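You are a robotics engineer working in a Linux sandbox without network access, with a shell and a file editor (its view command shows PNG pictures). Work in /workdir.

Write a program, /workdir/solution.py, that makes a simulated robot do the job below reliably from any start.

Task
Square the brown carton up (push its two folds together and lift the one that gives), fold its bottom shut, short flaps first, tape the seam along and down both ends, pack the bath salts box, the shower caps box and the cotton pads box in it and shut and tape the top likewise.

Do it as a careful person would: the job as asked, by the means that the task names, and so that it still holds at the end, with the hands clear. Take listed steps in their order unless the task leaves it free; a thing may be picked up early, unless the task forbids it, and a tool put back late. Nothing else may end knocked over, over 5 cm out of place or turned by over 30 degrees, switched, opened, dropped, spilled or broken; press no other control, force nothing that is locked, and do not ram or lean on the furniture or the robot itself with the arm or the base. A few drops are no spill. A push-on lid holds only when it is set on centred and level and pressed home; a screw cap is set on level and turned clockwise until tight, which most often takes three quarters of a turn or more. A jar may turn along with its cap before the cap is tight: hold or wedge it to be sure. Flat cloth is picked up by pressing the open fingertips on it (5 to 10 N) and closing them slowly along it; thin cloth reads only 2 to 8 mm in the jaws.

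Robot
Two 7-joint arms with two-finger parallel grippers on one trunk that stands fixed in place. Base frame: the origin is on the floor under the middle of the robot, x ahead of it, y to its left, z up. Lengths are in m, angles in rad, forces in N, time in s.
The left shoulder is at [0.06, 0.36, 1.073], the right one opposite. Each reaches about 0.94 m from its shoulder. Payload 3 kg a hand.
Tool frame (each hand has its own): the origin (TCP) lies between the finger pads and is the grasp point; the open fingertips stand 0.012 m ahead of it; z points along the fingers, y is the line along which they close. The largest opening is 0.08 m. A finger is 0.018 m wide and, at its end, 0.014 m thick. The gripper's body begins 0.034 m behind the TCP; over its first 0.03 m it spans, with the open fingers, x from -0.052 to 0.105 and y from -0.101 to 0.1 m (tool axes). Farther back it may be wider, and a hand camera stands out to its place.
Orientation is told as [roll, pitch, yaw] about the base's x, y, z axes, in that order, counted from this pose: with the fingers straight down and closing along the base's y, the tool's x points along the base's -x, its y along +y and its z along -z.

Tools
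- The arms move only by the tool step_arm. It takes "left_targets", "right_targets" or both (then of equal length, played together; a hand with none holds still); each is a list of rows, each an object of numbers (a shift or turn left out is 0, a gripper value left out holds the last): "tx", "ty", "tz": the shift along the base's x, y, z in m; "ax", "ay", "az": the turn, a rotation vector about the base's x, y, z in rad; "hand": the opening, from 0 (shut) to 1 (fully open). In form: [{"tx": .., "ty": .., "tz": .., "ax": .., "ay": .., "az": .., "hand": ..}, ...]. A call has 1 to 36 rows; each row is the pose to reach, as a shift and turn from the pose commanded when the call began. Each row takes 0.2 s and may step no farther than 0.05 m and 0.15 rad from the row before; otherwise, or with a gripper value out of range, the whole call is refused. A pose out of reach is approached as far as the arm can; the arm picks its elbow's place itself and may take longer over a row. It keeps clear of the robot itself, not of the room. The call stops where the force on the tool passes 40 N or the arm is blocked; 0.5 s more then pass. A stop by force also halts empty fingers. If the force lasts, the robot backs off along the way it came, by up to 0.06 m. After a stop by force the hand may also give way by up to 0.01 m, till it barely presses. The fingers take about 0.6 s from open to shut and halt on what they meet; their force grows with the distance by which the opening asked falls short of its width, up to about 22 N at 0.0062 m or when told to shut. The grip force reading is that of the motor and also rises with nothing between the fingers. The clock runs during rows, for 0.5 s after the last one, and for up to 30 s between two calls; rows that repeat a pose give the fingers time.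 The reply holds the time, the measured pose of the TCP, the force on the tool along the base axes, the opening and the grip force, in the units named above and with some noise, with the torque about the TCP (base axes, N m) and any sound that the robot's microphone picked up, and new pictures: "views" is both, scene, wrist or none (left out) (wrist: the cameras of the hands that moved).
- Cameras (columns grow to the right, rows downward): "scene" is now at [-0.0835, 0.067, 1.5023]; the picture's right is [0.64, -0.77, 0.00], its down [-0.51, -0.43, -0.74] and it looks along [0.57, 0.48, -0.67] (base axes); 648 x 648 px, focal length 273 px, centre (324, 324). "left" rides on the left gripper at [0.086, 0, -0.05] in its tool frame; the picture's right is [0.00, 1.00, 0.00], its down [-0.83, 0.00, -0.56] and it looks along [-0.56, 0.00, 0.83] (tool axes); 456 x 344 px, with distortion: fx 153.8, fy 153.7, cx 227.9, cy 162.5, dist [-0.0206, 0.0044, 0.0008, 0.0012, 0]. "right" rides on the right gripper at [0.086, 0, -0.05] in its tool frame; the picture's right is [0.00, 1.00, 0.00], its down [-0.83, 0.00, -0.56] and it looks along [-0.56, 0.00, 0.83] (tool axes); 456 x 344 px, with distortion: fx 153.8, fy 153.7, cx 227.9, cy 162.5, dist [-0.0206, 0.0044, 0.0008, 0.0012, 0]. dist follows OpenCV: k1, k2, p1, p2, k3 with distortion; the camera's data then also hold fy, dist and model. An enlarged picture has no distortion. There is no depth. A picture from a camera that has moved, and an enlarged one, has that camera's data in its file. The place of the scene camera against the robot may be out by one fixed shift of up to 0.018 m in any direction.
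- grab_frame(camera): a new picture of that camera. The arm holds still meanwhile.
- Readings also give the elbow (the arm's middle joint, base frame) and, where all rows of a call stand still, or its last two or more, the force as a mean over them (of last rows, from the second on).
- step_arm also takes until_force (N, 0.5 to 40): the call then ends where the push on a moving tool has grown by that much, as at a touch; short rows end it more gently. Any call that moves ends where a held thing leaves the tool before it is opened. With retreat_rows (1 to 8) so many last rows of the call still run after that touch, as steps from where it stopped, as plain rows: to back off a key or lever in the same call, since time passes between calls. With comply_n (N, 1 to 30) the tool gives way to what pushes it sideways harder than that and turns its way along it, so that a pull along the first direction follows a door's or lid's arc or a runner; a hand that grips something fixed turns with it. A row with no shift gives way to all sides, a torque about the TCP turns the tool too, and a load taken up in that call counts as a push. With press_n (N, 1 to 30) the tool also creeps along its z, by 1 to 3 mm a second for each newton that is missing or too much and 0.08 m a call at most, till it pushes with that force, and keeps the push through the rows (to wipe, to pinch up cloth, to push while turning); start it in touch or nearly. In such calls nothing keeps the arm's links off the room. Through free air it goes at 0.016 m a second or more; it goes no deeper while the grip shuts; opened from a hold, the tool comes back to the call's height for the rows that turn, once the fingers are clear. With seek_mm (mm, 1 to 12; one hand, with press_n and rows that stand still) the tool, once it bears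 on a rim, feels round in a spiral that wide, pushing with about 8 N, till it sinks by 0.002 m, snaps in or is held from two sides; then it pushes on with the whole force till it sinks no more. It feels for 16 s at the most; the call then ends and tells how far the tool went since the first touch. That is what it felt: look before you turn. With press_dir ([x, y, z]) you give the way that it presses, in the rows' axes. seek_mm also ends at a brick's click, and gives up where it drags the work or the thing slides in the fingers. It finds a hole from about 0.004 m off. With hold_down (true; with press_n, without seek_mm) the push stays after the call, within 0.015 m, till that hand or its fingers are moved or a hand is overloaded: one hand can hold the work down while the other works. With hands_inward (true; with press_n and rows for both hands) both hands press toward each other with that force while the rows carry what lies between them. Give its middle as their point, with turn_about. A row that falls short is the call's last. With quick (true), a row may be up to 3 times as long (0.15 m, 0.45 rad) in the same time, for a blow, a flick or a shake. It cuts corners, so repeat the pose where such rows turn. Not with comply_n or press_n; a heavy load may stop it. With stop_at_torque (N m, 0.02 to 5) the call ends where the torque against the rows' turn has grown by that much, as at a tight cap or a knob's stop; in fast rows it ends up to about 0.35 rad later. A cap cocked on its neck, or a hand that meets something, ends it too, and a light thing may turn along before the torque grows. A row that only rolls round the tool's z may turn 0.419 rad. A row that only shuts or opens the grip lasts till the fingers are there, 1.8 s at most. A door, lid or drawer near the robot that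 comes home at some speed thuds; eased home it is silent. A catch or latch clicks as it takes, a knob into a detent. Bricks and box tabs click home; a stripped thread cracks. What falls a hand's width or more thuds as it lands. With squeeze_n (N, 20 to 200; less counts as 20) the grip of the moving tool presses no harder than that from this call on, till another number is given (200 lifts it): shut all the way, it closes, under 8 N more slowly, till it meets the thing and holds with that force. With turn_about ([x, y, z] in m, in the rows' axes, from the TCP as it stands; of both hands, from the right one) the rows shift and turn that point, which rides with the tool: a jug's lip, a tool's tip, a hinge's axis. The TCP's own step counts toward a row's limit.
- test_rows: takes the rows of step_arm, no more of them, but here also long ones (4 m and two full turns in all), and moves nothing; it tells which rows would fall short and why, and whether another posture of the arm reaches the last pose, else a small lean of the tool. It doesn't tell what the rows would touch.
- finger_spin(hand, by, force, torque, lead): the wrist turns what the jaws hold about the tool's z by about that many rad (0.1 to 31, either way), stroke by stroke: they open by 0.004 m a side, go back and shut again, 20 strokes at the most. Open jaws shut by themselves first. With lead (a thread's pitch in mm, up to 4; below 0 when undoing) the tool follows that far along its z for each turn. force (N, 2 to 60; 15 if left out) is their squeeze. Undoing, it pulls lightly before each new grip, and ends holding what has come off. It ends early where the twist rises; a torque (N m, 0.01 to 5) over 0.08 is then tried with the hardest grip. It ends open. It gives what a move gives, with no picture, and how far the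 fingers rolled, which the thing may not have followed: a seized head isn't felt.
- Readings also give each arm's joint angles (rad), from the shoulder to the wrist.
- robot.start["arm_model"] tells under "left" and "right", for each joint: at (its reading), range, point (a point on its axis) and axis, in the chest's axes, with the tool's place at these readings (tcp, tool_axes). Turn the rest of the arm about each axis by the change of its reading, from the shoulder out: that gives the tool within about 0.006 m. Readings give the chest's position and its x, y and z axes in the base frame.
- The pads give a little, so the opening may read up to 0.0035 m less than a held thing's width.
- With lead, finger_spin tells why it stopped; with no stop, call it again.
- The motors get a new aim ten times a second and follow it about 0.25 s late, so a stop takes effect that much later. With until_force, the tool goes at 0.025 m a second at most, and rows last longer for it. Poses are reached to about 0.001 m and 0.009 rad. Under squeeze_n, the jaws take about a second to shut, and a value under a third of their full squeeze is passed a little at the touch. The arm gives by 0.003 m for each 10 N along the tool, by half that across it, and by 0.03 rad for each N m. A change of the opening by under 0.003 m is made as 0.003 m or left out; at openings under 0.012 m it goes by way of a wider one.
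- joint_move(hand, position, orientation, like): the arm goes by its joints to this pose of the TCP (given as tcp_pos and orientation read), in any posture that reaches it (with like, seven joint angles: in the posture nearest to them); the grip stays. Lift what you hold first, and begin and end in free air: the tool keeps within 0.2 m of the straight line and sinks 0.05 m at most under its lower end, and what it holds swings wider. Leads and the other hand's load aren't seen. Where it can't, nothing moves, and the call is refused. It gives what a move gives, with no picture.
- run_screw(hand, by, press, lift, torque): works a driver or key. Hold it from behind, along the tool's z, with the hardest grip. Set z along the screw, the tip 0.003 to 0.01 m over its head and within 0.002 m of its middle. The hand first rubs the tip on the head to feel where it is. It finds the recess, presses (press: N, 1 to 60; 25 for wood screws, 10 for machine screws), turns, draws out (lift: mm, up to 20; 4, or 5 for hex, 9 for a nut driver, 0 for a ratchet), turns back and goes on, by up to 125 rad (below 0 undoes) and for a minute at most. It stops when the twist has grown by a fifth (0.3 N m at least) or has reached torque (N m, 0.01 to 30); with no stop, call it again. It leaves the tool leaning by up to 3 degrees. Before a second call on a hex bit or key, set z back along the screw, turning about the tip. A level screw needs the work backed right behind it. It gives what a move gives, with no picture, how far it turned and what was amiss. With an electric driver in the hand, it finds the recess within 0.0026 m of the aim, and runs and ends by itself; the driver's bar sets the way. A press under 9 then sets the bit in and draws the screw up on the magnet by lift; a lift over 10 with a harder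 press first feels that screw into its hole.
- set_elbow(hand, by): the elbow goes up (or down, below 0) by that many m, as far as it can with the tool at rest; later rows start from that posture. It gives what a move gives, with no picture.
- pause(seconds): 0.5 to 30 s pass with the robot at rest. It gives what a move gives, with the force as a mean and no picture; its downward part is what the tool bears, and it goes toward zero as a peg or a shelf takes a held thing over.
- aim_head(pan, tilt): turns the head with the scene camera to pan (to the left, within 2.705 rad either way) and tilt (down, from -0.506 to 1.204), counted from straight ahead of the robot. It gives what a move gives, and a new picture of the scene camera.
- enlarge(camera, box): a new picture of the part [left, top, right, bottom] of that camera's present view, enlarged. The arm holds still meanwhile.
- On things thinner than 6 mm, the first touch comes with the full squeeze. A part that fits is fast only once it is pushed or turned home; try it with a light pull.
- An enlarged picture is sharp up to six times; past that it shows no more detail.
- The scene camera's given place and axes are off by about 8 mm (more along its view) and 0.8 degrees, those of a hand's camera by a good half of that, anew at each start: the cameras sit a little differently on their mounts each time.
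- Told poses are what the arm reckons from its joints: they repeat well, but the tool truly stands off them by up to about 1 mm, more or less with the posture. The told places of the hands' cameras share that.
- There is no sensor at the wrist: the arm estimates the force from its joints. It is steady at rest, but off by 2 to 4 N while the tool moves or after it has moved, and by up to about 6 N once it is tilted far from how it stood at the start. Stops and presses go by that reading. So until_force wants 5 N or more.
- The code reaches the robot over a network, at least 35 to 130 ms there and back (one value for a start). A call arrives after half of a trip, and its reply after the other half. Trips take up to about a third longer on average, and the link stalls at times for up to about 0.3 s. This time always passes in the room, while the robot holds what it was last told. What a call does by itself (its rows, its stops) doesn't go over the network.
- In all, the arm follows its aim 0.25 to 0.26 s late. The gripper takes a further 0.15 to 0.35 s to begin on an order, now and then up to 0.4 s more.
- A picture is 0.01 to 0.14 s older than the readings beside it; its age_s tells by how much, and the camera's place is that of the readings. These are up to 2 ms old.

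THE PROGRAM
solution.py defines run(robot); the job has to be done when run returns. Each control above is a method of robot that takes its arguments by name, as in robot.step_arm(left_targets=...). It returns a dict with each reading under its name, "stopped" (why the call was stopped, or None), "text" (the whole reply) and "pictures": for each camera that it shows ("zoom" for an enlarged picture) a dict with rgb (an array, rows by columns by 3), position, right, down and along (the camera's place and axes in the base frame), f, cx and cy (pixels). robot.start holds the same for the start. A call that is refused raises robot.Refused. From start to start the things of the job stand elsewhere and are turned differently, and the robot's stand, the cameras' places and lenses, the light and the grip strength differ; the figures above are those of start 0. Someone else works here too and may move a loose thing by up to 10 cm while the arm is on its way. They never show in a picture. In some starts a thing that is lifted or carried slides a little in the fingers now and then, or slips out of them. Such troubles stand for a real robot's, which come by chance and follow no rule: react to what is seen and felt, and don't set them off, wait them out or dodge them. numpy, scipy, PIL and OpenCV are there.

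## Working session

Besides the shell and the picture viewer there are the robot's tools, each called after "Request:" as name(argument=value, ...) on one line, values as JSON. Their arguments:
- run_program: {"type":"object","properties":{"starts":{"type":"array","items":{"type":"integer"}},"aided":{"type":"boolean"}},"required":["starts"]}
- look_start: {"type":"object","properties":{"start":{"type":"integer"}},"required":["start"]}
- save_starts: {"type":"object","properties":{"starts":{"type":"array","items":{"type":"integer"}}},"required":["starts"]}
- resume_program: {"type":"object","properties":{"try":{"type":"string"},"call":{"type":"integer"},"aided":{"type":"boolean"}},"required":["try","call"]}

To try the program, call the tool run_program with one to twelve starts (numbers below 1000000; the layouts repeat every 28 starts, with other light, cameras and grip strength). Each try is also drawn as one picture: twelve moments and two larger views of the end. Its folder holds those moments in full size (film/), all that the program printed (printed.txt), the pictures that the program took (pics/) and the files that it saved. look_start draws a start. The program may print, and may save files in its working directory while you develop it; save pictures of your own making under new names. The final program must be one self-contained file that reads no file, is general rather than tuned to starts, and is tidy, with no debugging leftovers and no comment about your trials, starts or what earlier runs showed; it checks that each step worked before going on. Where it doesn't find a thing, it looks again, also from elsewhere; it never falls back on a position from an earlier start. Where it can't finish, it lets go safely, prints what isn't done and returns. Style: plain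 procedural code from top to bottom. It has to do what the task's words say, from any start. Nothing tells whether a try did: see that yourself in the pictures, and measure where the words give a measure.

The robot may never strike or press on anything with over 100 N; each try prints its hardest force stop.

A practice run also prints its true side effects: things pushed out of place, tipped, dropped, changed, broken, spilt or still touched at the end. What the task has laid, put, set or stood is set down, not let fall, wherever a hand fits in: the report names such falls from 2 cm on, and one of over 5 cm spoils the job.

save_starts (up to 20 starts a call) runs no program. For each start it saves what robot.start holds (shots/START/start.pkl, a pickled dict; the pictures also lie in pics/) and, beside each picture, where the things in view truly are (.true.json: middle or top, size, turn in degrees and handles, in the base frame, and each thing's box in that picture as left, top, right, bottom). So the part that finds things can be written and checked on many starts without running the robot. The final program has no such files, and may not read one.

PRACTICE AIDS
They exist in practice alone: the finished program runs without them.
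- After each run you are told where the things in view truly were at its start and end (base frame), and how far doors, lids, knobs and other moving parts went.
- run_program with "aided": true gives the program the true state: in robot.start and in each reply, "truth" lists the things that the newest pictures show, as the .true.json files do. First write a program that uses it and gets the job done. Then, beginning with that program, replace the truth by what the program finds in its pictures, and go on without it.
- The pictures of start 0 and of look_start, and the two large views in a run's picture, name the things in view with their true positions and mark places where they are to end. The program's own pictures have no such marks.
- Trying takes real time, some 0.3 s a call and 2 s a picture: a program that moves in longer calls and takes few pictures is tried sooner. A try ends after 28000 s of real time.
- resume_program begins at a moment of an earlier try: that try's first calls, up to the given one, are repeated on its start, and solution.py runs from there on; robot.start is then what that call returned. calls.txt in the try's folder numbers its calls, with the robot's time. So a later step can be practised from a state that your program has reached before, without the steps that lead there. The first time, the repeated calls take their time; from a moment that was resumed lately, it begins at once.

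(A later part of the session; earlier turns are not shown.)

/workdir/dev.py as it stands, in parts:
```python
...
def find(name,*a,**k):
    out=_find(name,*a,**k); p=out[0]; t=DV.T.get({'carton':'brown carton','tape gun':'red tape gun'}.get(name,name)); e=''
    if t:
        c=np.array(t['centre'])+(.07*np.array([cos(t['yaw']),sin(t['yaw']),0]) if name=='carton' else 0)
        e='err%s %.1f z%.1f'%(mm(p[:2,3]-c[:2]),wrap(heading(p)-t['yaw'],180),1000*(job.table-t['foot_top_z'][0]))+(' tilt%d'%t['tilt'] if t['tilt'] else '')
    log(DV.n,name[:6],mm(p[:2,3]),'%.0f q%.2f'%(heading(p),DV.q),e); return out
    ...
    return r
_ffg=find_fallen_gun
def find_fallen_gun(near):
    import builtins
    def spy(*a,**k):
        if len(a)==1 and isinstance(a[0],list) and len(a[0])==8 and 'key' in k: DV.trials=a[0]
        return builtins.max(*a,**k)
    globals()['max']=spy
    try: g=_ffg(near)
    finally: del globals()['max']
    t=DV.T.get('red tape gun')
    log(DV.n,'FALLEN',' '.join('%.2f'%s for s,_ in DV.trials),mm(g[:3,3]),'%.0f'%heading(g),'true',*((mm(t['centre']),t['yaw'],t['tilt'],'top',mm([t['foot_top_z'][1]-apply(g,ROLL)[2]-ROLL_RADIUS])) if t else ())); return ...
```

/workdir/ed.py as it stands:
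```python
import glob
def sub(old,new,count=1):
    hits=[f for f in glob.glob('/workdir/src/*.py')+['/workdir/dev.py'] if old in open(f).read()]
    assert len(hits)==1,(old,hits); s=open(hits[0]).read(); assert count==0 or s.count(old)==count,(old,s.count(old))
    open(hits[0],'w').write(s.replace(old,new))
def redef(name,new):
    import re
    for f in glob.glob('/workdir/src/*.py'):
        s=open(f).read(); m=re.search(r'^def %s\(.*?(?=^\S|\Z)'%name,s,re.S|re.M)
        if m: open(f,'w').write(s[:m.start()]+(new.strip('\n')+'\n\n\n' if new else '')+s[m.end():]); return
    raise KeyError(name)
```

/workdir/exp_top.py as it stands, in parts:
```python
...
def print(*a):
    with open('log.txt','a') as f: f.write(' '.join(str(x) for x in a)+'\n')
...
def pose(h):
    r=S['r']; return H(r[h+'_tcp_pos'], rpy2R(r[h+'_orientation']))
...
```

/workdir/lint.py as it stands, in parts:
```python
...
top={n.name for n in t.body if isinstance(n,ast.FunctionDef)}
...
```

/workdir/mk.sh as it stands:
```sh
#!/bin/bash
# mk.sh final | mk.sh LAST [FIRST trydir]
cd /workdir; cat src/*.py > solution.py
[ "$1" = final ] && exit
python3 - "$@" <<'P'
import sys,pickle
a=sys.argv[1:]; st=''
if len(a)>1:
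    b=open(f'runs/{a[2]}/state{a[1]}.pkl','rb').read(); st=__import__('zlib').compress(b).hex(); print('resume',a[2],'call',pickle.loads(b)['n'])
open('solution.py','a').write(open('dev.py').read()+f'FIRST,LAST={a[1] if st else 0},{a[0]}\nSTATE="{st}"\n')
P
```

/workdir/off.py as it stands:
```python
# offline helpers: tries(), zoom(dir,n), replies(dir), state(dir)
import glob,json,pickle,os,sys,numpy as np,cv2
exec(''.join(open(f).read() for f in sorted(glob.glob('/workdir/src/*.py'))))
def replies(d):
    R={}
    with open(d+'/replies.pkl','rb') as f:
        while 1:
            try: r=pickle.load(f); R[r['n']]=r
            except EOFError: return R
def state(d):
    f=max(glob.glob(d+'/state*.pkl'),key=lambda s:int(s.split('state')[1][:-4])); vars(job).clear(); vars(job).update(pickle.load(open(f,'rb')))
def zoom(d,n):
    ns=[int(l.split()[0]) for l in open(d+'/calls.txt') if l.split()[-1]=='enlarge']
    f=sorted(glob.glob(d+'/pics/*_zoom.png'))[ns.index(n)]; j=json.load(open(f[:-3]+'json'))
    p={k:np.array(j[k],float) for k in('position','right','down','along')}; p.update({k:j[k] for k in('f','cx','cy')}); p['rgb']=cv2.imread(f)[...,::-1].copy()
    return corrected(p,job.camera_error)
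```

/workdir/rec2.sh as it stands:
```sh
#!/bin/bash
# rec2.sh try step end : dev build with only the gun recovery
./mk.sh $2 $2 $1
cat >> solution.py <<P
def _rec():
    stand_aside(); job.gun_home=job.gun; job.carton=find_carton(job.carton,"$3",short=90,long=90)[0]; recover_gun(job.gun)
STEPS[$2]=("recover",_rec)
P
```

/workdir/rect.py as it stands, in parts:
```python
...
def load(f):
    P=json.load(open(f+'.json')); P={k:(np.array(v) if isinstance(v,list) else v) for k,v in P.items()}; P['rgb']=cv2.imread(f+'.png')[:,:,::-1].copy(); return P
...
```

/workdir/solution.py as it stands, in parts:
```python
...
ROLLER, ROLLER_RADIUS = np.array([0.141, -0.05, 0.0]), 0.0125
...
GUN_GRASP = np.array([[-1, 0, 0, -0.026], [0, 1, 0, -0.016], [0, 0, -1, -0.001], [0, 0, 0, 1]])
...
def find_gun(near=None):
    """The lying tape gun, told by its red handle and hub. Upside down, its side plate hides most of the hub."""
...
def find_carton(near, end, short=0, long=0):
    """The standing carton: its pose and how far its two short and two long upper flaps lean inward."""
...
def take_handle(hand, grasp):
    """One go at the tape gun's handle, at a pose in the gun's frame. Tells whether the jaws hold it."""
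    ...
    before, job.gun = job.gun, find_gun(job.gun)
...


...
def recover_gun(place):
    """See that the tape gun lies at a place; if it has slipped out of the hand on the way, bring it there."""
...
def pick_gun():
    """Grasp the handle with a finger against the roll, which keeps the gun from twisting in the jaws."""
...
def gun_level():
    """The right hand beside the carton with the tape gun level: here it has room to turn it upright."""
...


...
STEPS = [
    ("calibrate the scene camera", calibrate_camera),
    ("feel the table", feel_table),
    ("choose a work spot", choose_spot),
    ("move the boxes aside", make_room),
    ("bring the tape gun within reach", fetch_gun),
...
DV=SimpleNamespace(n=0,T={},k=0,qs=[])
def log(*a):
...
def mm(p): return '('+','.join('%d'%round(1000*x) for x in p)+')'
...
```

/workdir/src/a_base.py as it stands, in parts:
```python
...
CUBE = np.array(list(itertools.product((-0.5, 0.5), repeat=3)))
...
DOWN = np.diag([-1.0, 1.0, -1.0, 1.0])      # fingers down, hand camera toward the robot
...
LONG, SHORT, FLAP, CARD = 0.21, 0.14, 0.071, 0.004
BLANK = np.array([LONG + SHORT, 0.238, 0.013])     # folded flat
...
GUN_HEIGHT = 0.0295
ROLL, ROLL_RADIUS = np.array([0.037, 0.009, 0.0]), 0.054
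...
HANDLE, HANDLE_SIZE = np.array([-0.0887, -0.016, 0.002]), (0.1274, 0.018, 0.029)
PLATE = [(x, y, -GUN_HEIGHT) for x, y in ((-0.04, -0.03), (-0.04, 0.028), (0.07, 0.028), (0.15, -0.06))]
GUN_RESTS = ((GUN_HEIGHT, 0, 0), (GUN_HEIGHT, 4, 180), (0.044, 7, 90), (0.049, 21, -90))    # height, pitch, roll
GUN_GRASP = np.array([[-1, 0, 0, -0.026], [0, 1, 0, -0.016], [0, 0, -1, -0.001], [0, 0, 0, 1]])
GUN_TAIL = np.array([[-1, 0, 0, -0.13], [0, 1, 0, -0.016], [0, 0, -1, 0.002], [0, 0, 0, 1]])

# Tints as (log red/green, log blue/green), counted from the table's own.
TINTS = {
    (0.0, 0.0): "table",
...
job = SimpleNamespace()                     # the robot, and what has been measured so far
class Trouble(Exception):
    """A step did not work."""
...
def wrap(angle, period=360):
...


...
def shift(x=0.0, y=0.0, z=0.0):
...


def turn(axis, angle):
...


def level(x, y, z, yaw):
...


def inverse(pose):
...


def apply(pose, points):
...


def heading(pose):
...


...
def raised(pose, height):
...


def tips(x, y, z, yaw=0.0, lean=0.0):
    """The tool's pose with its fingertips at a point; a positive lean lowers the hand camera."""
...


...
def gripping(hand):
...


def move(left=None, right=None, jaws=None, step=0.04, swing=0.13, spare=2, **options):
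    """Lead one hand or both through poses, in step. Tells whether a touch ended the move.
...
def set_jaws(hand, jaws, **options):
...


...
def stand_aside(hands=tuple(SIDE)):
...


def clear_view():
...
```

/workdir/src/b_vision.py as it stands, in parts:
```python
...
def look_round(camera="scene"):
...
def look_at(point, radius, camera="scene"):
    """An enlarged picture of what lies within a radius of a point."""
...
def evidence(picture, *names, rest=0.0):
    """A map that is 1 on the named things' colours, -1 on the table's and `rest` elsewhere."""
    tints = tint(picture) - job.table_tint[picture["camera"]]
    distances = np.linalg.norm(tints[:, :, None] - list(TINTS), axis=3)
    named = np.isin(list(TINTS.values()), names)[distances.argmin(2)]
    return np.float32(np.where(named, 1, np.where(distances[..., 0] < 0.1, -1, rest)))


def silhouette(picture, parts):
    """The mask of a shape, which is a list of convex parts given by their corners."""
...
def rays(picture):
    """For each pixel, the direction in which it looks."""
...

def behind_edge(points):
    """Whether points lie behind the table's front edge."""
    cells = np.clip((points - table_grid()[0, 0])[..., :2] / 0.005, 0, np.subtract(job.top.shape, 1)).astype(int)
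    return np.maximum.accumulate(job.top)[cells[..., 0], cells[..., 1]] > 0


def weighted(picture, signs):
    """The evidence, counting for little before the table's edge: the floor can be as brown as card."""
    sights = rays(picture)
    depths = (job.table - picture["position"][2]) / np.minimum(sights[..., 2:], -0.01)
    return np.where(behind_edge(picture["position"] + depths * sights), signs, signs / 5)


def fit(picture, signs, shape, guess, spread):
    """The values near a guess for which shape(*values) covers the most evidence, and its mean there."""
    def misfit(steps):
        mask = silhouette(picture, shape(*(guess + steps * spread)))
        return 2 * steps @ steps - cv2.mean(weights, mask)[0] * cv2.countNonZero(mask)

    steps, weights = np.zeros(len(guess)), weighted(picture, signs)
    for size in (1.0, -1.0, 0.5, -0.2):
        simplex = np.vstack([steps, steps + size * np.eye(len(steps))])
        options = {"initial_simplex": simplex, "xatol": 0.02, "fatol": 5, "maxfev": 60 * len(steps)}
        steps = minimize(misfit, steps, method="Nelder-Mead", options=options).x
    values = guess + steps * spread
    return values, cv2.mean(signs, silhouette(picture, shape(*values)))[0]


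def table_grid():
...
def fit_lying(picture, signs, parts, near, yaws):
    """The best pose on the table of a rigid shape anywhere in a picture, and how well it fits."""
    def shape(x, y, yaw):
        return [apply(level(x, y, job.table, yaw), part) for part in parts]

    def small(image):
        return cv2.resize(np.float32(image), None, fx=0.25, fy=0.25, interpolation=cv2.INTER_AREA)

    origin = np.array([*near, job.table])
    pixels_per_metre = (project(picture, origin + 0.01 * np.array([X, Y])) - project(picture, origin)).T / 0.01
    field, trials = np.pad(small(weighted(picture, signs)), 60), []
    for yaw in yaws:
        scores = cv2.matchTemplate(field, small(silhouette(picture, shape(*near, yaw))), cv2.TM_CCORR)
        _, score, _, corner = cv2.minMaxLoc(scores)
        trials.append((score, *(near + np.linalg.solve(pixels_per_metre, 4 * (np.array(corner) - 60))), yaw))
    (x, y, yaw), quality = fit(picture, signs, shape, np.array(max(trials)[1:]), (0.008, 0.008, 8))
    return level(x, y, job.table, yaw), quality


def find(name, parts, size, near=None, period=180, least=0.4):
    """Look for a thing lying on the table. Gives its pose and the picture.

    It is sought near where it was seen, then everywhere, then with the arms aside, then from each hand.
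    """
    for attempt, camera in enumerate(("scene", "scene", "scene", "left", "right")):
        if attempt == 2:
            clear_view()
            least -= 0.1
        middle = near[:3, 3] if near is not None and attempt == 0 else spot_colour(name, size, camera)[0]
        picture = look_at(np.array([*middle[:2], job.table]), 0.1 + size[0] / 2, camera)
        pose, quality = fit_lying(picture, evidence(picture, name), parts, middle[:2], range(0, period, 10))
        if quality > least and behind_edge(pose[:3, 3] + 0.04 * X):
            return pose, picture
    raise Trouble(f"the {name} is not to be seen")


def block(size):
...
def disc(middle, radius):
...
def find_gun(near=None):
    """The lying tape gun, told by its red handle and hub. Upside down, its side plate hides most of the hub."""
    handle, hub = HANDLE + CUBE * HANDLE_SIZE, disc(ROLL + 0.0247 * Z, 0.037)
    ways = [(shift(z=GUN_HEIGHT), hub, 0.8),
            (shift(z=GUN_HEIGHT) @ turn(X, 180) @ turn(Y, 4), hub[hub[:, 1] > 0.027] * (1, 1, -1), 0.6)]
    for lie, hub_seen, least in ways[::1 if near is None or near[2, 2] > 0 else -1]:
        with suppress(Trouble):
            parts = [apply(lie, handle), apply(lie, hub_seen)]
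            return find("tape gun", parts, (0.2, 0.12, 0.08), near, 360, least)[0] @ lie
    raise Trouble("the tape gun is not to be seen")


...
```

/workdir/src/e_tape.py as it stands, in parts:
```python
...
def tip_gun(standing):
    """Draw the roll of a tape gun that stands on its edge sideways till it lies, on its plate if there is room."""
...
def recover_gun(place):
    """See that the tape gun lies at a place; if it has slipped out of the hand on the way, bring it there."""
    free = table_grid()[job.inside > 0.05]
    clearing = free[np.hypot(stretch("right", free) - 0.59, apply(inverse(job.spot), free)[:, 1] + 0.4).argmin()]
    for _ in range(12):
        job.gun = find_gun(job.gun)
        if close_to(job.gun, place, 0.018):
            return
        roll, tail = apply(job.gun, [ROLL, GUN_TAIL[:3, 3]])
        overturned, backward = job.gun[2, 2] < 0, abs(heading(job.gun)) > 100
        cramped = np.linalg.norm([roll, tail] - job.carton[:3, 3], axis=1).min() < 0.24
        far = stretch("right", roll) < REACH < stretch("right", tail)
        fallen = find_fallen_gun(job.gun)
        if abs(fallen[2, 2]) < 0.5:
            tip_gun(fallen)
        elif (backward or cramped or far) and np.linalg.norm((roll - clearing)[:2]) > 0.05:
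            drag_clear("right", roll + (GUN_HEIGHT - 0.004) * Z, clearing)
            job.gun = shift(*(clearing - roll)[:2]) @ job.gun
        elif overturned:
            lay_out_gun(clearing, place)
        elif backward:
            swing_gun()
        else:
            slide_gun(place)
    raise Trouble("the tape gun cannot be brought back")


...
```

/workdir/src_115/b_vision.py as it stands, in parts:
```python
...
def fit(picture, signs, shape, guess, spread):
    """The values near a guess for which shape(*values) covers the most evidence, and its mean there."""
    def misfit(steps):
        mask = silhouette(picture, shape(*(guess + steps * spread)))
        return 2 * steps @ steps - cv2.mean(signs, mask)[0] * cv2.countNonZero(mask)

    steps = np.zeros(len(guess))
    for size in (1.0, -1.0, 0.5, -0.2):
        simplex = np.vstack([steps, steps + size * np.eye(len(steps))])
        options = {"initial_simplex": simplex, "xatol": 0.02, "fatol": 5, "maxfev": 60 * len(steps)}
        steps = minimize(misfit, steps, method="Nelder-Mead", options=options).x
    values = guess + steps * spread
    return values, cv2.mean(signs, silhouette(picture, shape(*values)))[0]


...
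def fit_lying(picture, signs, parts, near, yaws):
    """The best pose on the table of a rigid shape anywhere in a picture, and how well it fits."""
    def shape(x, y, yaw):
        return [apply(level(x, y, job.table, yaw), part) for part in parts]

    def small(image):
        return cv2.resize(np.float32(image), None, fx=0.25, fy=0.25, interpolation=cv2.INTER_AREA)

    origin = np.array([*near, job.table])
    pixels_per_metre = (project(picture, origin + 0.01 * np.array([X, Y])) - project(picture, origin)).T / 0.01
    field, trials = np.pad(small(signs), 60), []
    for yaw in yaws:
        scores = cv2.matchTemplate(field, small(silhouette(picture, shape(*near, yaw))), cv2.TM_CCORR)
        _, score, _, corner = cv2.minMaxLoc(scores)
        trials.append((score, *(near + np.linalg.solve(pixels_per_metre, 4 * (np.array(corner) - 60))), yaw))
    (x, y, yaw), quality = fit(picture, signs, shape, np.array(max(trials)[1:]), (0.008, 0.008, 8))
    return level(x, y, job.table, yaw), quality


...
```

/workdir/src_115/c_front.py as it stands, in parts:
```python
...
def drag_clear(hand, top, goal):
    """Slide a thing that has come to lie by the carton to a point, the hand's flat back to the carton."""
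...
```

View /workdir/pics/m.png

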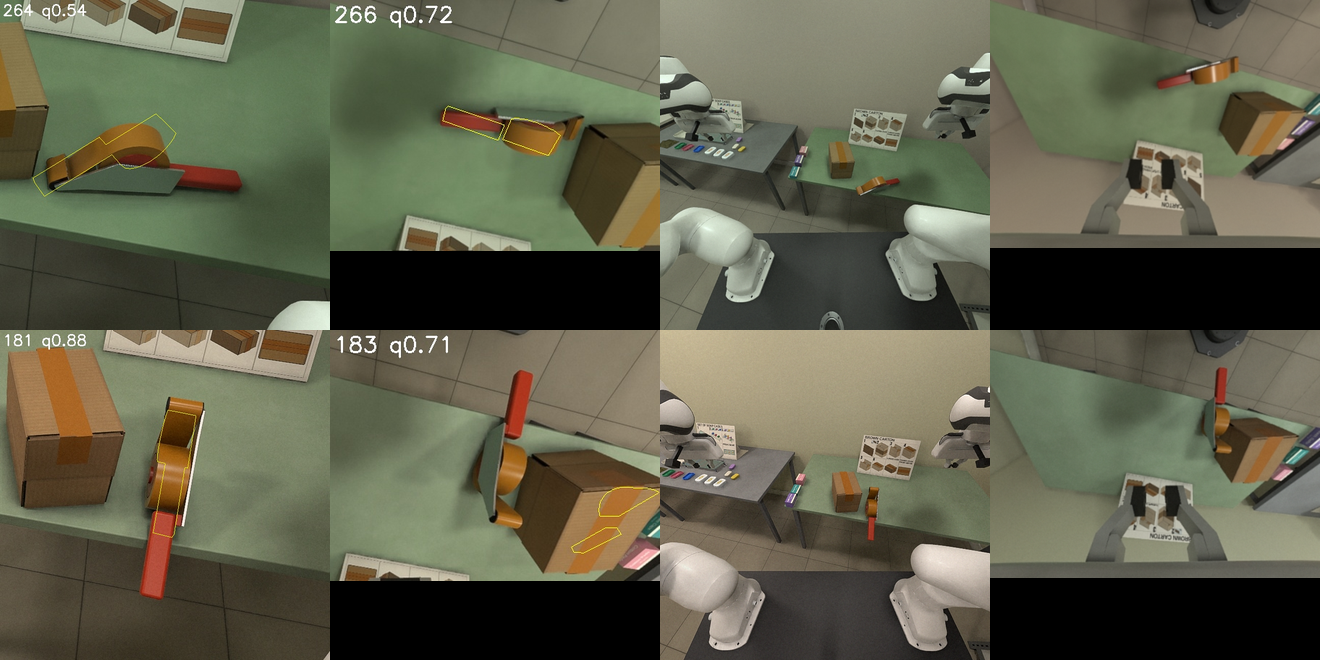

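```bash
cd /workdir; python3 - <<'E'
from ed import *
redef('behind_edge','')
redef('weighted','''def shows_floor(picture):
    """Where a picture looks down past the table's front edge."""
    sights = rays(picture)
    points = picture["position"] + sights * (job.table - picture["position"][2]) / np.minimum(sights[..., 2:], -0.01)
    cells = np.clip((points - table_grid()[0, 0])[..., :2] / 0.005, 0, np.subtract(job.top.shape, 1)).astype(int)
    return np.maximum.accumulate(job.top)[cells[..., 0], cells[..., 1]] == 0
''')
sub('cv2.mean(weights, mask)','cv2.mean(signs, mask)')
sub('steps, weights = np.zeros(len(guess)), weighted(picture, signs)','steps = np.zeros(len(guess))')
sub('small(weighted(picture, signs))','small(signs)')
sub(' and behind_edge(pose[:3, 3] + 0.04 * X)','')
sub('''    return np.float32(np.where(named, 1, np.where(''','''    weight = 1 - 0.5 * shows_floor(picture) if "carton" in names else 1     # the floor can be as brown as card
    return np.float32(np.where(named, weight, np.where(''')
sub('''GUN_RESTS = ((GUN_HEIGHT, 0, 0), (GUN_HEIGHT, 4, 180), (0.044, 7, 90), (0.049, 21, -90))    # height, pitch, roll
''','')
sub('''
# Tints as''','''
# How it can come to rest, as height, pitch and bank: on its side plate, overturned, on its roller, or on its roll,
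# where the handle dips the more, the farther it juts over the table's edge.
GUN_RESTS = ((GUN_HEIGHT, 0, 0), (GUN_HEIGHT, 4, 180), (0.046, 7, 90),
             (0.049, 21, -90), (0.044, 29, -90), (0.039, 37, -90))

# Tints as''')
redef('find_fallen_gun','''def find_fallen_gun(near):
    """The tape gun at that rest in which its red parts and its roll show best where they should."""
    def likeness(gun):
        side = np.sign(apply(inverse(gun), picture["position"])[2])
        groups = ([roll], [handle, disc(ROLL + 0.0247 * side * Z, 0.037)], [PLATE] if side < 0 else [])
        brown, red, hidden = (silhouette(picture, [apply(gun, part) for part in parts]) for parts in groups)
        return cv2.mean(np.where(red, red_signs, tape_signs), (brown | red) & ~hidden)[0]

    handle = HANDLE + CUBE * HANDLE_SIZE
    roll = np.vstack([disc(ROLL + height * Z, ROLL_RADIUS) for height in (-0.0247, 0.0247)])
    clear_view()
    middle = find("tape gun", [block(HANDLE_SIZE)], (0.2, 0.12, 0.08), near, least=0.6)[0][:3, 3]
    trials = []
    for camera in ("scene", "right"):
        look_round(camera)
        picture = look_at(middle, 0.27, camera)
        red_signs, tape_signs = evidence(picture, "tape gun"), evidence(picture, "tape")
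        apart = red_signs - 2 * cv2.morphologyEx(np.float32(tape_signs > 0), cv2.MORPH_CLOSE, np.ones((90, 90)))
        for (height, pitch, bank), first in itertools.product(GUN_RESTS, range(0, 360, 120)):
            lie = shift(z=height) @ turn(Y, -pitch) @ turn(X, bank)
            gun = fit_lying(picture, apart, [apply(lie, handle)], middle[:2], range(first, first + 120, 10))[0] @ lie
            trials.append((likeness(gun), gun))
    return max(trials, key=lambda trial: trial[0])[1]
''')
sub('''    raise Trouble("the tape gun is not to be seen")
''','''    return find_fallen_gun(near)
''')
redef('tip_gun','''def roll_gun_flat(clearing):
    """Draw the tape gun that stands on its edge to a clearing by its handle, and roll it onto its side plate."""
    x, y, z = apply(job.gun, GUN_TAIL[:3, 3])
    grasp = tips(x, y, z - 0.01, wrap(heading(job.gun) - 20, 180) + 20)
    bank = 60 * np.sign(job.gun[:3, 2] @ grasp[:3, 1])
    behind = 0.15 * np.sign(job.gun[:3, 0] @ grasp[:3, 0])
    lifted = level(*clearing, heading(job.spot)) @ shift(0.05 + behind, 0, 0.085)
    rolled = lifted @ turn(X, bank) @ DOWN
    move(right=[raised(grasp, 0.26), raised(grasp, 0.12)], jaws=0.8)
    with suppress(Trouble):
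        move(right=grasp, step=0.005, until_force=8)
        set_jaws("right", 0.38, squeeze_n=20)
        if gripping("right"):
            move(right=[raised(grasp, lifted[2, 3] - grasp[2, 3]), lifted @ DOWN, rolled], step=0.012, swing=0.06)
    set_jaws("right", 0.8)
    move(right=job.aim["right"] @ shift(z=-0.06), step=0.012)
    stand_aside(["right"])
''')
sub('''        fallen = find_fallen_gun(job.gun)
        if abs(fallen[2, 2]) < 0.5:
            tip_gun(fallen)
        elif (backward or cramped or far) and np''','''        if standing and np.linalg.norm(tail - job.carton[:3, 3]) < 0.22:
            drag_clear("right", tail + 0.011 * Z, tail + 0.1 * (clearing - tail) / np.linalg.norm(clearing - tail))
        elif standing:
            roll_gun_flat(clearing)
        elif (backward or cramped or far) and np''')
sub('''        roll, tail = apply(job.gun, [ROLL''','''        fallen = find_fallen_gun(job.gun)
        if standing := abs(fallen[2, 2]) < 0.5:
            job.gun = fallen
        roll, tail = apply(job.gun, [ROLL''')
E
./mk.sh final; python3 lint.py; sed -i 's/len(a\[0\])==8/len(a[0])==36/; s/for s,_ in DV.trials)/for s in np.reshape([t[0] for t in DV.trials],(12,3)).max(1))/' dev.py
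cat > oh.py <<'E'
from off import *
out={}
for f in glob.glob('runs/0[5-9]*_start*/state6.pkl')+glob.glob('runs/1*_start*/state6.pkl'):
    s=pickle.load(open(f,'rb'))
    if 'top' not in s: continue
    vars(job).update(s); p={**s['overview'],'rgb':np.zeros((648,648,3))}
    m=silhouette(p,[apply(job.spot@level(0,-SHORT/2-.015,0,-90),block(BLANK))])>0
    out[f.split('/')[1]]=shows_floor(p)[m].mean()
print(len(out),[(k,round(v,2)) for k,v in sorted(out.items(),key=lambda kv:-kv[1])[:5]])
E
python3 oh.py; ./rec2.sh 119_start144 9 bottom
```

```text
unused set()
undefined set()
long []
1561 lines
108 [('076_start56', np.float64(0.39)), ('056_start0', np.float64(0.34)), ('070_start0', np.float64(0.34)), ('076_start75', np.float64(0.21)), ('070_start47', np.float64(0.19))]
resume 119_start144 call 157
```

Request:
resume_program(try="118_start144", call=219, aided=true)

```text
start 144: the program ran to its end; ended at 435 s after 18 calls; force stops 0; side effects: none; picture: runs/122_start144/film.png
truly, at the start (base frame, m): bath salts box middle [0.608, -0.108, 0.772], turned -98.0 degrees; brown carton inside top [0.637, -0.318, 0.82], turned -115.0 degrees; shower caps box middle [0.728, -0.003, 0.763], turned 4.0 degrees; cotton pads box middle [0.849, -0.218, 0.774], turned 169.0 degrees; brown carton back bottom flap middle [0.539, -0.427, 0.757], turned to 0.0 degrees (shut 90.0, open 0.0); brown carton right bottom flap middle [0.528, -0.46, 0.751], turned to -0.0 degrees (shut 90.0, open 0.0); brown carton back wall middle [0.615, -0.463, 0.757], turned to 178.0 degrees (shut 90.0, open 0.0); brown carton front bottom flap middle [0.599, -0.3, 0.749], turned to 0.0 degrees (shut 90.0, open 0.0); brown carton left bottom flap middle [0.617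, -0.27, 0.755], turned to 0.0 degrees (shut 90.0, open 0.0)
truly, at the end (base frame, m): brown carton middle [0.613, -0.049, 0.866], turned -175.0 degrees; bath salts box middle [0.596, 0.24, 0.772], turned -11.0 degrees; brown carton inside top [0.619, -0.12, 0.908], turned -175.0 degrees; shower caps box middle [0.705, 0.225, 0.763], turned -11.0 degrees; cotton pads box middle [0.815, 0.2, 0.774], turned 169.0 degrees
truly, parts that move: brown carton back bottom flap turns from 90 (shut) to 0 (open) degrees: 0 at the start, 0 to 90.3 on the way, 90.3 at the end; brown carton right bottom flap turns from 90 (shut) to 0 (open) degrees: -0 at the start, -0 to 96.6 on the way, 96.6 at the end; brown carton back wall turns from 90 (shut) to 0 (open) degrees: 178 at the start, 91.2 to 178 on the way, 91.2 at the end; brown carton front bottom flap turns from 90 (shut) to 0 (open) degrees: 0 at the start, 0 to 90.4 on the way, 90.4 at the end; brown carton left bottom flap turns from 90 (shut) to 0 (open) degrees: 0 at the start, 0 to 0 on the way, 0 at the end; brown carton right wall turns from 90 (shut) to 0 (open) degrees: 88.8 at the start, 88.8 to 88.8 on the way, 88.8 at the end; brown carton right top flap turns from 90 (shut) to 0 (open) degrees: -0 at the start, -0 to -0 on the way, -0 at the end; brown carton front top flap turns from 90 (shut) to 0 (open) degrees: 1 at the start, 1 to 1 on the way, 1 at the end
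```

```bash
cd /workdir && grep -v " spot " runs/122_start144/log.txt | cut -c1-200; ./rec2.sh 119_start151 9 bottom
```

```text
== 9 recover @157 t419
159 CARTON (619,-121) 4 q0.97 [ 0. 89. 89. 87. 95.] err(1,0) -0.8 w91 b:-,96,90,90 t:-,0,1,1
166 tape g (914,-1079) -10 q0.97 err(456,-597) -9.5 z-385.0
169 tape g (833,-1143) 31 q1.00 err(375,-661) 30.6 z-386.0
173 FALLEN 0.47 0.50 0.50 0.52 0.48 0.44 0.00 0.00 0.00 0.00 0.00 0.00 (889,-1115,796) -2 true (458,-482,1163) 0.0 0 top (338)
   [174] right hand out of reach, approached as far as the arm can: row 12 (row 12: the arm is stretched; short by 0.032 m and 0.0 rad) / heard: thud
FAIL @174 Trouble('a pose is out of reach') [('_rec', 1660), ('recover_gun', 1241), ('roll_gun_flat', 1212), ('move', 223)] w91 b:-,96,90,90 t:-,0,1,1 [-2.852, 0.614, 2.618, 2.339, -0.297, 1.358, -0.0
resume 119_start151 call 169
```

Request:
resume_program(try="118_start151", call=200, aided=true)

```text
start 151: the program ran to its end; ended at 411 s after 13 calls; force stops 0; side effects: none; picture: runs/123_start151/film.png
truly, at the start (base frame, m): bath salts box middle [0.608, -0.138, 0.772], turned 16.0 degrees; brown carton inside top [0.656, -0.31, 0.82], turned -135.0 degrees; shower caps box middle [0.623, -0.012, 0.763], turned 57.0 degrees; cotton pads box middle [0.763, -0.087, 0.774], turned -67.0 degrees; brown carton right bottom flap middle [0.506, -0.407, 0.751], turned to -0.0 degrees (shut 90.0, open 0.0); brown carton back bottom flap middle [0.528, -0.38, 0.758], turned to 0.0 degrees (shut 90.0, open 0.0); brown carton back wall middle [0.587, -0.439, 0.758], turned to 178.0 degrees (shut 90.0, open 0.0); brown carton back top flap middle [0.647, -0.498, 0.758], turned to 0.0 degrees (shut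 90.0, open 0.0); brown carton front bottom flap middle [0.626, -0.28, 0.749], turned to 0.0 degrees (shut 90.0, open 0.0); brown carton left bottom flap middle [0.654, -0.258, 0.755], turned to 0.0 degrees (shut 90.0, open 0.0); brown carton left wall middle [0.71, -0.315, 0.755], turned to 2.0 degrees (shut 90.0, open 0.0); red tape gun middle [0.588, -0.716, 0.776], turned 13.0 degrees; brown carton front top flap middle [0.745, -0.398, 0.749], turned to 0.0 degrees (shut 90.0, open 0.0)
truly, at the end (base frame, m): brown carton middle [0.622, -0.017, 0.866], turned -176.0 degrees; bath salts box middle [0.68, 0.22, 0.772], turned -8.0 degrees; brown carton inside top [0.626, -0.089, 0.908], turned -176.0 degrees; shower caps box middle [0.568, 0.241, 0.763], turned -8.0 degrees; cotton pads box middle [0.79, 0.196, 0.774], turned -8.0 degrees; red tape gun middle [0.494, -0.795, 0.774], turned -19.0 degrees
truly, parts that move: brown carton right bottom flap turns from 90 (shut) to 0 (open) degrees: -0 at the start, -0 to 94.4 on the way, 94.4 at the end; brown carton back bottom flap turns from 90 (shut) to 0 (open) degrees: 0 at the start, 0 to 0 on the way, 0 at the end; brown carton back wall turns from 90 (shut) to 0 (open) degrees: 178 at the start, 178 to 178 on the way, 178 at the end; brown carton back top flap turns from 90 (shut) to 0 (open) degrees: 0 at the start, 0 to 0 on the way, 0 at the end; brown carton front bottom flap turns from 90 (shut) to 0 (open) degrees: 0 at the start, 0 to 90.5 on the way, 90.5 at the end; brown carton left bottom flap turns from 90 (shut) to 0 (open) degrees: 0 at the start, 0 to 0 on the way, 0 at the end; brown carton left wall turns from 90 (shut) to 0 (open) degrees: 2 at the start, 2 to 2 on the way, 2 at the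 end; brown carton front top flap turns from 90 (shut) to 0 (open) degrees: 0 at the start, 0 to 0 on the way, 0 at the end
```

```bash
cd /workdir && grep -v " spot " runs/123_start151/log.txt | cut -c1-200
```

```text
== 9 recover @169 t396
172 CARTON (626,-89) 3 q0.96 [ 0. 90. 90. 94. 96.]  
173 tape g (609,-743) 12 q0.82 err(24,-29) -0.9 z-27.2 tilt1
176 tape g (870,-1079) 1 q1.00 err(413,-596) 0.6 z-385.2
180 FALLEN 0.51 0.49 0.52 0.51 0.48 0.42 0.00 0.00 0.00 0.00 0.00 0.00 (882,-1057,793) 14 true (457,-483,1162) 0.0 0 top (332)
   [181] right hand out of reach, approached as far as the arm can: row 12 (row 12: the arm is stretched; short by 0.019 m and 0.0 rad) / heard: thud
FAIL @181 Trouble('a pose is out of reach') [('_rec', 1660), ('recover_gun', 1241), ('roll_gun_flat', 1212), ('move', 223)]  [-2.754, 0.646, 2.546, 2.332, -0.347, 1.382, -0.04] [-0.702, 1.021, -0.093,
```

```bash
cd /workdir && python3 - <<'E'
from ed import *
sub('1 - 0.5 * shows_floor','1 - 0.4 * shows_floor')
E
cat > stand.sh <<'E'
#!/bin/bash
# stand.sh try "cases": dev build; sets the gun on edge (bank, ahead, left, yaw), then recovers it
./mk.sh 9 9 $1
cat >> solution.py <<P
def _stand():
    home=job.gun_home=job.gun
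    for bank,ahead,left,yaw in ($2,):
        log('CASE',bank,ahead,left,yaw)
        pick_gun()
        h,p=(.047,7) if bank>0 else (.05,21)
        g=job.spot@level(ahead,left,h,yaw)@turn(Y,-p)@turn(X,bank)
        nose=ROLLER if bank>0 else ROLL
        up=g@shift(*nose)@turn(Z,-32 if bank>0 else 45)@shift(*-nose)
        up=raised(up,0 if bank>0 else .035)
        try:
            move(right=[raised(job.aim['right'],.1),gun_level(),raised(up@GUN_GRASP,.04)],step=.02,swing=.06)
            move(right=up@GUN_GRASP,step=.005,until_force=12)
            set_jaws('right',1); move(right=[job.aim['right']@shift(z=-.06),raised(job.aim['right']@shift(z=-.06),.15)],step=.02)
        except Trouble as e: log('setup',e)
        stand_aside()
        job.carton=find_carton(job.carton,"bottom",short=90,long=50)[0]; job.gun=home; recover_gun(home)
STEPS[9]=("stand",_stand)
P
E
chmod +x stand.sh; ./rec2.sh 119_start144 9 bottom
```

```text
resume 119_start144 call 157
```

Request:
resume_program(try="118_start144", call=220, aided=true)

```text
start 144: the program ran to its end; ended at 466 s after 32 calls; force stops 0; side effects: tape gun is still touched; picture: runs/124_start144/film.png
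truly, at the start (base frame, m): bath salts box middle [0.608, -0.108, 0.772], turned -98.0 degrees; brown carton inside top [0.637, -0.318, 0.82], turned -115.0 degrees; shower caps box middle [0.728, -0.003, 0.763], turned 4.0 degrees; cotton pads box middle [0.849, -0.218, 0.774], turned 169.0 degrees; brown carton back bottom flap middle [0.539, -0.427, 0.757], turned to 0.0 degrees (shut 90.0, open 0.0); brown carton right bottom flap middle [0.528, -0.46, 0.751], turned to -0.0 degrees (shut 90.0, open 0.0); brown carton back wall middle [0.615, -0.463, 0.757], turned to 178.0 degrees (shut 90.0, open 0.0); brown carton front bottom flap middle [0.599, -0.3, 0.749], turned to 0.0 degrees (shut 90.0, open 0.0); brown carton left bottom flap middle [0.617, -0.27, 0.755], turned to 0.0 degrees (shut 90.0, open 0.0)
truly, at the end (base frame, m): brown carton middle [0.613, -0.049, 0.866], turned -175.0 degrees; bath salts box middle [0.596, 0.24, 0.772], turned -11.0 degrees; brown carton inside top [0.619, -0.12, 0.908], turned -175.0 degrees; shower caps box middle [0.705, 0.225, 0.763], turned -11.0 degrees; cotton pads box middle [0.815, 0.2, 0.774], turned 169.0 degrees; red tape gun middle [0.458, -0.483, 1.161], turned 0.0 degrees
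truly, parts that move: brown carton back bottom flap turns from 90 (shut) to 0 (open) degrees: 0 at the start, 0 to 90.3 on the way, 90.3 at the end; brown carton right bottom flap turns from 90 (shut) to 0 (open) degrees: -0 at the start, -0 to 96.6 on the way, 96.6 at the end; brown carton back wall turns from 90 (shut) to 0 (open) degrees: 178 at the start, 91.2 to 178 on the way, 91.2 at the end; brown carton front bottom flap turns from 90 (shut) to 0 (open) degrees: 0 at the start, 0 to 90.4 on the way, 90.4 at the end; brown carton left bottom flap turns from 90 (shut) to 0 (open) degrees: 0 at the start, 0 to 0 on the way, 0 at the end; brown carton right wall turns from 90 (shut) to 0 (open) degrees: 88.8 at the start, 88.8 to 88.8 on the way, 88.8 at the end; brown carton right top flap turns from 90 (shut) to 0 (open) degrees: -0 at the start, -0 to -0 on the way, -0 at the end; brown carton front top flap turns from 90 (shut) to 0 (open) degrees: 1 at the start, 1 to 1 on the way, 1 at the end
```

```bash
cd /workdir && grep -v " spot " runs/124_start144/log.txt | cut -c1-200; ./stand.sh 119_start151 "(90,.05,-.38,25),(90,.0,-.3,-20),(90,.05,-.3,60)"
```

```text
== 9 recover @157 t422
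159 CARTON (619,-121) 4 q0.97 [ 0. 89. 89. 86. 96.] err(1,-1) -0.8 w91 b:-,96,90,90 t:-,-,-,-
160 tape g (645,-815) 156 q0.98 err(196,-359) -14.3 z-318.0 tilt1
163 tape g (883,-1110) 11 q0.99 err(425,-627) 10.5 z-387.0
167 FALLEN 0.63 0.42 0.53 0.50 0.48 0.42 -0.02 0.00 0.00 0.00 0.00 0.00 (976,-1063,776) 33 true (458,-483,1163) 0.0 0 top (362)
178 tape g (740,-847) -14 q0.96 err(291,-391) -2.8 z-320.0 tilt1
181 tape g (929,-1106) 20 q0.99 err(471,-623) 19.9 z-382.0 tilt1
185 FALLEN 0.61 0.52 0.46 0.50 0.47 0.41 0.00 0.00 0.00 0.00 0.00 0.00 (1005,-1076,776) 26 true (458,-483,1161) 0.0 1 top (364)
188 tape g (923,-1090) -11 q0.99 err(465,-607) -11.3 z-382.0 tilt1
FAIL @188 Trouble('the tape gun does not slide to its place') [('_rec', 1660), ('recover_gun', 1250), ('slide_gun', 1150)] w91 b:-,96,90,90 t:-,0,-,1 [-2.836, 0.618, 2.606, 2.339, -0.307, 1.361, -0.07
resume 119_start151 call 169
```

Request:
resume_program(try="119_start151", call=169, aided=true)

```text
start 151: the program ran to its end; ended at 458 s after 96 calls; force stops 0; side effects: tape gun is still touched; picture: runs/125_start151/film.png
truly, at the start (base frame, m): bath salts box middle [0.608, -0.138, 0.772], turned 16.0 degrees; brown carton inside top [0.656, -0.31, 0.82], turned -135.0 degrees; shower caps box middle [0.623, -0.012, 0.763], turned 57.0 degrees; cotton pads box middle [0.763, -0.087, 0.774], turned -67.0 degrees; brown carton right bottom flap middle [0.506, -0.407, 0.751], turned to -0.0 degrees (shut 90.0, open 0.0); brown carton back bottom flap middle [0.528, -0.38, 0.758], turned to 0.0 degrees (shut 90.0, open 0.0); brown carton back wall middle [0.587, -0.439, 0.758], turned to 178.0 degrees (shut 90.0, open 0.0); brown carton back top flap middle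 [0.647, -0.498, 0.758], turned to 0.0 degrees (shut 90.0, open 0.0); brown carton front bottom flap middle [0.626, -0.28, 0.749], turned to 0.0 degrees (shut 90.0, open 0.0); brown carton left bottom flap middle [0.654, -0.258, 0.755], turned to 0.0 degrees (shut 90.0, open 0.0); brown carton left wall middle [0.71, -0.315, 0.755], turned to 2.0 degrees (shut 90.0, open 0.0); red tape gun middle [0.588, -0.716, 0.776], turned 13.0 degrees; brown carton front top flap middle [0.745, -0.398, 0.749], turned to 0.0 degrees (shut 90.0, open 0.0)
truly, at the end (base frame, m): brown carton middle [0.623, -0.016, 0.866], turned -177.0 degrees; bath salts box middle [0.679, 0.22, 0.772], turned -8.0 degrees; brown carton inside top [0.627, -0.088, 0.908], turned -177.0 degrees; shower caps box middle [0.57, 0.244, 0.763], turned -8.0 degrees; cotton pads box middle [0.79, 0.195, 0.774], turned -8.0 degrees; red tape gun middle [0.458, -0.483, 1.163], turned 0.0 degrees
truly, parts that move: brown carton right bottom flap turns from 90 (shut) to 0 (open) degrees: -0 at the start, -0 to 155.9 on the way, 93.9 at the end; brown carton back bottom flap turns from 90 (shut) to 0 (open) degrees: 0 at the start, 0 to 87.1 on the way, 49.9 at the end; brown carton back wall turns from 90 (shut) to 0 (open) degrees: 178 at the start, 47 to 178 on the way, 91.7 at the end; brown carton back top flap turns from 90 (shut) to 0 (open) degrees: 0 at the start, 0 to 1.2 on the way, 1.2 at the end; brown carton front bottom flap turns from 90 (shut) to 0 (open) degrees: 0 at the start, 0 to 87.1 on the way, 49.8 at the end; brown carton left bottom flap turns from 90 (shut) to 0 (open) degrees: 0 at the start, 0 to 156.8 on the way, 94.4 at the end; brown carton left wall turns from 90 (shut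) to 0 (open) degrees: 2 at the start, 2 to 133 on the way, 88.3 at the end; brown carton front top flap turns from 90 (shut) to 0 (open) degrees: 0 at the start, 0 to 1 on the way, 1 at the end
```

```bash
cd /workdir && grep -v " spot " runs/125_start151/log.txt | cut -c1-200
```

```text
== 9 stand @169 t306
CASE 90 0.05 -0.38 25
170 tape g (586,-714) 13 q0.97 err(-2,2) -0.2 z-0.2
172 tape g (586,-714) 13 q0.97 err(-2,2) -0.3 z-0.2
   [180] stopped in row 5 (right hand): the held thing left the tool
setup stopped in row 5 (right hand): the held thing left the tool; the commanded pose is now the measured one
182 CARTON (626,-88) 2 q0.96 [ 0. 90. 90. 49. 50.] err(1,0) -1.0 w92 b:-,93,49,49 t:-,-,-,-
183 tape g (577,-726) 9 q0.97 err(-2,1) -0.2 z-0.2
CASE 90 0.0 -0.3 -20
184 tape g (578,-726) 9 q0.97 err(-1,1) -0.2 z-0.2
186 tape g (578,-726) 9 q0.95 err(-1,1) -0.2 z-0.2
200 CARTON (626,-88) 3 q0.96 [ 0. 90. 90. 49. 51.] err(1,0) -0.9 w92 b:94,93,49,49 t:0,-,1,1
201 tape g (598,-589) 23 q0.97 err(-1,1) -0.5 z-0.2
203 tape g (538,-652) 23 q1.00 err(-61,-62) -0.2 z-0.2
207 FALLEN 0.89 0.53 0.12 0.48 0.47 0.29 0.86 0.37 0.34 0.56 0.55 0.48 (598,-587,776) 24 true (599,-590,776) 23.0 0 top (-25)
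208 tape g (598,-589) 23 q0.97 err(-1,1) -0.3 z-0.2
210 tape g (598,-589) 23 q0.97 err(-1,1) -0.4 z-0.2
222 tape g (584,-711) 12 q0.97 err(-2,2) -0.6 z-0.2
223 tape g (585,-711) 12 q0.97 err(-1,2) -0.6 z-0.2
CASE 90 0.05 -0.3 60
224 tape g (584,-711) 12 q0.97 err(-2,2) -0.6 z-0.2
226 tape g (585,-711) 12 q0.97 err(-1,2) -0.6 z-0.2
   [235] right hand out of reach, approached as far as the arm can: row 10 (row 10: the arm is stretched; short by 0.002 m and 0.052 rad)
setup a pose is out of reach
237 CARTON (626,-88) 2 q0.96 [ 0. 92. 92. 49. 51.] err(1,0) -1.0 w92 b:94,93,49,49 t:0,0,1,1
238 tape g (691,-778) 158 q0.98 err(219,-345) -13.8 z-322.2
240 tape g (919,-1081) 12 q0.99 err(460,-599) 11.8 z-386.2
244 FALLEN 0.55 0.49 0.49 0.50 0.47 0.43 0.00 0.00 0.00 0.00 0.00 0.00 (956,-1036,776) 27 true (459,-482,1163) 0.0 0 top (363)
255 tape g (778,-796) -11 q0.94 err(305,-363) -3.2 z-322.2
257 tape g (925,-1078) -2 q0.98 err(467,-595) -1.6 z-385.2 tilt1
261 FALLEN 0.58 0.49 0.53 0.51 0.48 0.42 0.00 0.00 0.00 0.00 0.00 0.00 (964,-1033,776) 28 true (458,-483,1163) 0.0 1 top (363)
264 tape g (869,-1039) 2 q0.98 err(411,-556) 1.5 z-385.2 tilt1
FAIL @264 Trouble('the tape gun does not slide to its place') [('_stand', 1675), ('recover_gun', 1250), ('slide_gun', 1150)] w92 b:94,93,49,49 t:0,0,1,1 [-0.693, -0.539, 0.271, 2.347, 0.141, 1.318, -0
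```

```bash
cd /workdir && sed -n '219,222p' runs/121_start144/calls.txt; sed -i 's/recover_gun(job.gun)$/assert not gripping("right"); recover_gun(job.gun)/' rec2.sh; ./rec2.sh 119_start144 9 bottom
```

```text
219 419.2 s step_arm
220 420.6 s step_arm
221 420.6 s enlarge
222 421.2 s enlarge
resume 119_start144 call 157
```

Request:
resume_program(try="121_start144", call=222, aided=true)

```text
start 144: the program ran to its end; ended at 423 s after 3 calls; force stops 0; side effects: tape gun is still touched; picture: runs/126_start144/film.png
truly, at the start (base frame, m): bath salts box middle [0.608, -0.108, 0.772], turned -98.0 degrees; brown carton inside top [0.637, -0.318, 0.82], turned -115.0 degrees; shower caps box middle [0.728, -0.003, 0.763], turned 4.0 degrees; cotton pads box middle [0.849, -0.218, 0.774], turned 169.0 degrees; brown carton back bottom flap middle [0.539, -0.427, 0.757], turned to 0.0 degrees (shut 90.0, open 0.0); brown carton right bottom flap middle [0.528, -0.46, 0.751], turned to -0.0 degrees (shut 90.0, open 0.0); brown carton back wall middle [0.615, -0.463, 0.757], turned to 178.0 degrees (shut 90.0, open 0.0); brown carton front bottom flap middle [0.599, -0.3, 0.749], turned to 0.0 degrees (shut 90.0, open 0.0); brown carton left bottom flap middle [0.617, -0.27, 0.755], turned to 0.0 degrees (shut 90.0, open 0.0)
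truly, at the end (base frame, m): brown carton middle [0.613, -0.049, 0.866], turned -175.0 degrees; bath salts box middle [0.596, 0.24, 0.772], turned -11.0 degrees; brown carton inside top [0.619, -0.12, 0.908], turned -175.0 degrees; shower caps box middle [0.705, 0.225, 0.763], turned -11.0 degrees; cotton pads box middle [0.815, 0.2, 0.774], turned 169.0 degrees; red tape gun middle [0.646, -0.41, 0.971], turned -10.0 degrees; brown carton back wall middle [0.623, -0.192, 0.866], turned to 91.2 degrees (shut 90.0, open 0.0); brown carton back bottom flap middle [0.62, -0.157, 0.914], turned to 90.3 degrees (shut 90.0, open 0.0); brown carton back top flap middle [0.623, -0.192, 0.782], turned to 1.0 degrees (shut 90.0, open 0.0); brown carton right bottom flap middle [0.547, -0.128, 0.906], turned to 96.6 degrees (shut 90.0, open 0.0); brown carton right wall middle [0.511, -0.13, 0.866], turned to 88.8 degrees (shut 90.0, open 0.0); brown carton front bottom flap middle [0.616, -0.085, 0.914], turned to 90.4 degrees (shut 90.0, open 0.0); brown carton right top flap middle [0.511, -0.13, 0.786], turned to -0.0 degrees (shut 90.0, open 0.0); leaflet middle [0.981, -0.49, 0.88], turned -105.0 degrees; brown carton front top flap middle [0.613, -0.05, 0.782], turned to 1.0 degrees (shut 90.0, open 0.0)
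truly, parts that move: brown carton back bottom flap turns from 90 (shut) to 0 (open) degrees: 0 at the start, 0 to 90.3 on the way, 90.3 at the end; brown carton right bottom flap turns from 90 (shut) to 0 (open) degrees: -0 at the start, -0 to 96.6 on the way, 96.6 at the end; brown carton back wall turns from 90 (shut) to 0 (open) degrees: 178 at the start, 91.2 to 178 on the way, 91.2 at the end; brown carton front bottom flap turns from 90 (shut) to 0 (open) degrees: 0 at the start, 0 to 90.4 on the way, 90.4 at the end; brown carton left bottom flap turns from 90 (shut) to 0 (open) degrees: 0 at the start, 0 to 0 on the way, 0 at the end; brown carton right wall turns from 90 (shut) to 0 (open) degrees: 88.8 at the start, 88.8 to 88.8 on the way, 88.8 at the end; brown carton right top flap turns from 90 (shut) to 0 (open) degrees: -0 at the start, -0 to -0 on the way, -0 at the end; brown carton front top flap turns from 90 (shut) to 0 (open) degrees: 1 at the start, 1 to 1 on the way, 1 at the end
```

```bash
cd /workdir && grep -v " spot " runs/126_start144/log.txt | cut -c1-200
```

```text
== 9 recover @157 t421
159 CARTON (618,-121) 4 q0.97 [ 0. 90. 90. 86. 95.] err(0,-1) -0.8 w91 b:-,96,90,90 t:-,0,1,1
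FAIL @159 AssertionError() [('_rec', 1660)] w91 b:-,96,90,90 t:-,0,1,1 [-2.162, 0.182, 2.363, 2.149, -0.14, 1.126, 0.084] [-0.183, 0.356, -0.063, 1.827, 0.419, 1.384, -0.161]
```

```bash
cd /workdir && cat > stand.sh <<'E'
#!/bin/bash
# stand.sh try "cases": dev build; sets the gun on edge (bank, ahead, left, yaw), then recovers it
./mk.sh 9 9 $1
cat >> solution.py <<P
def _true():
    look_round(); return DV.T['red tape gun']
def _stand():
    home=job.gun_home=job.gun
    for bank,ahead,left,yaw in ($2,):
        for _ in range(4):
            try:
                job.gun=find_gun(job.gun)
                if not take_handle('right',GUN_TAIL): continue
                t=job.spot@shift(-.07,-.5,0); a=11.6 if bank>0 else 7
                up=raised(t,.107)@turn(Y,a)@turn(X,bank)@DOWN
                move(right=[raised(t,.032)@DOWN,raised(t,.107)@DOWN,up],step=.012,swing=.06)
                set_jaws('right',.45); move(right=[up@shift(.05),raised(up@shift(.05),.12),raised(t,.25)@DOWN],step=.012,swing=.1)
            except Trouble as e: log('setup',e); set_jaws('right',1)
            stand_aside(); T=_true(); job.gun=level(*T['centre'],T['yaw'])
            if 60<T['tilt']<120: break
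            log('fell',T['tilt']); recover_gun(home)
        c=level(*T['centre'][:2],job.table,T['yaw'])@shift(-.125,0,.018)@DOWN; d=job.spot@level(ahead,left,0,yaw)@shift(-.125,0,.018)@DOWN
        try:
            move(right=[raised(c,.2),raised(c,.06)],jaws=.8); move(right=c,step=.006); set_jaws('right',.38,squeeze_n=20)
            move(right=[raised(c,.01),raised(d,.01),d],step=.01,swing=.05)
        except Trouble as e: log('setup2',e)
        set_jaws('right',.8); move(right=raised(job.aim['right'],.15),step=.02)
        stand_aside(); T=_true(); log('CASE',bank,ahead,left,yaw,mm(T['centre']),T['yaw'],T['tilt'],'@',DV.n)
        job.gun=home; recover_gun(home); log('RECOVERED @',DV.n)
STEPS[9]=("stand",_stand)
P
E
./stand.sh 119_start151 "(90,.0,-.45,30),(-90,.05,-.3,-20),(-90,-.105,-.19,-3),(90,.05,-.35,100),(-90,.05,-.4,150),(90,.0,-.4,-80)"
```

```text
resume 119_start151 call 169
```

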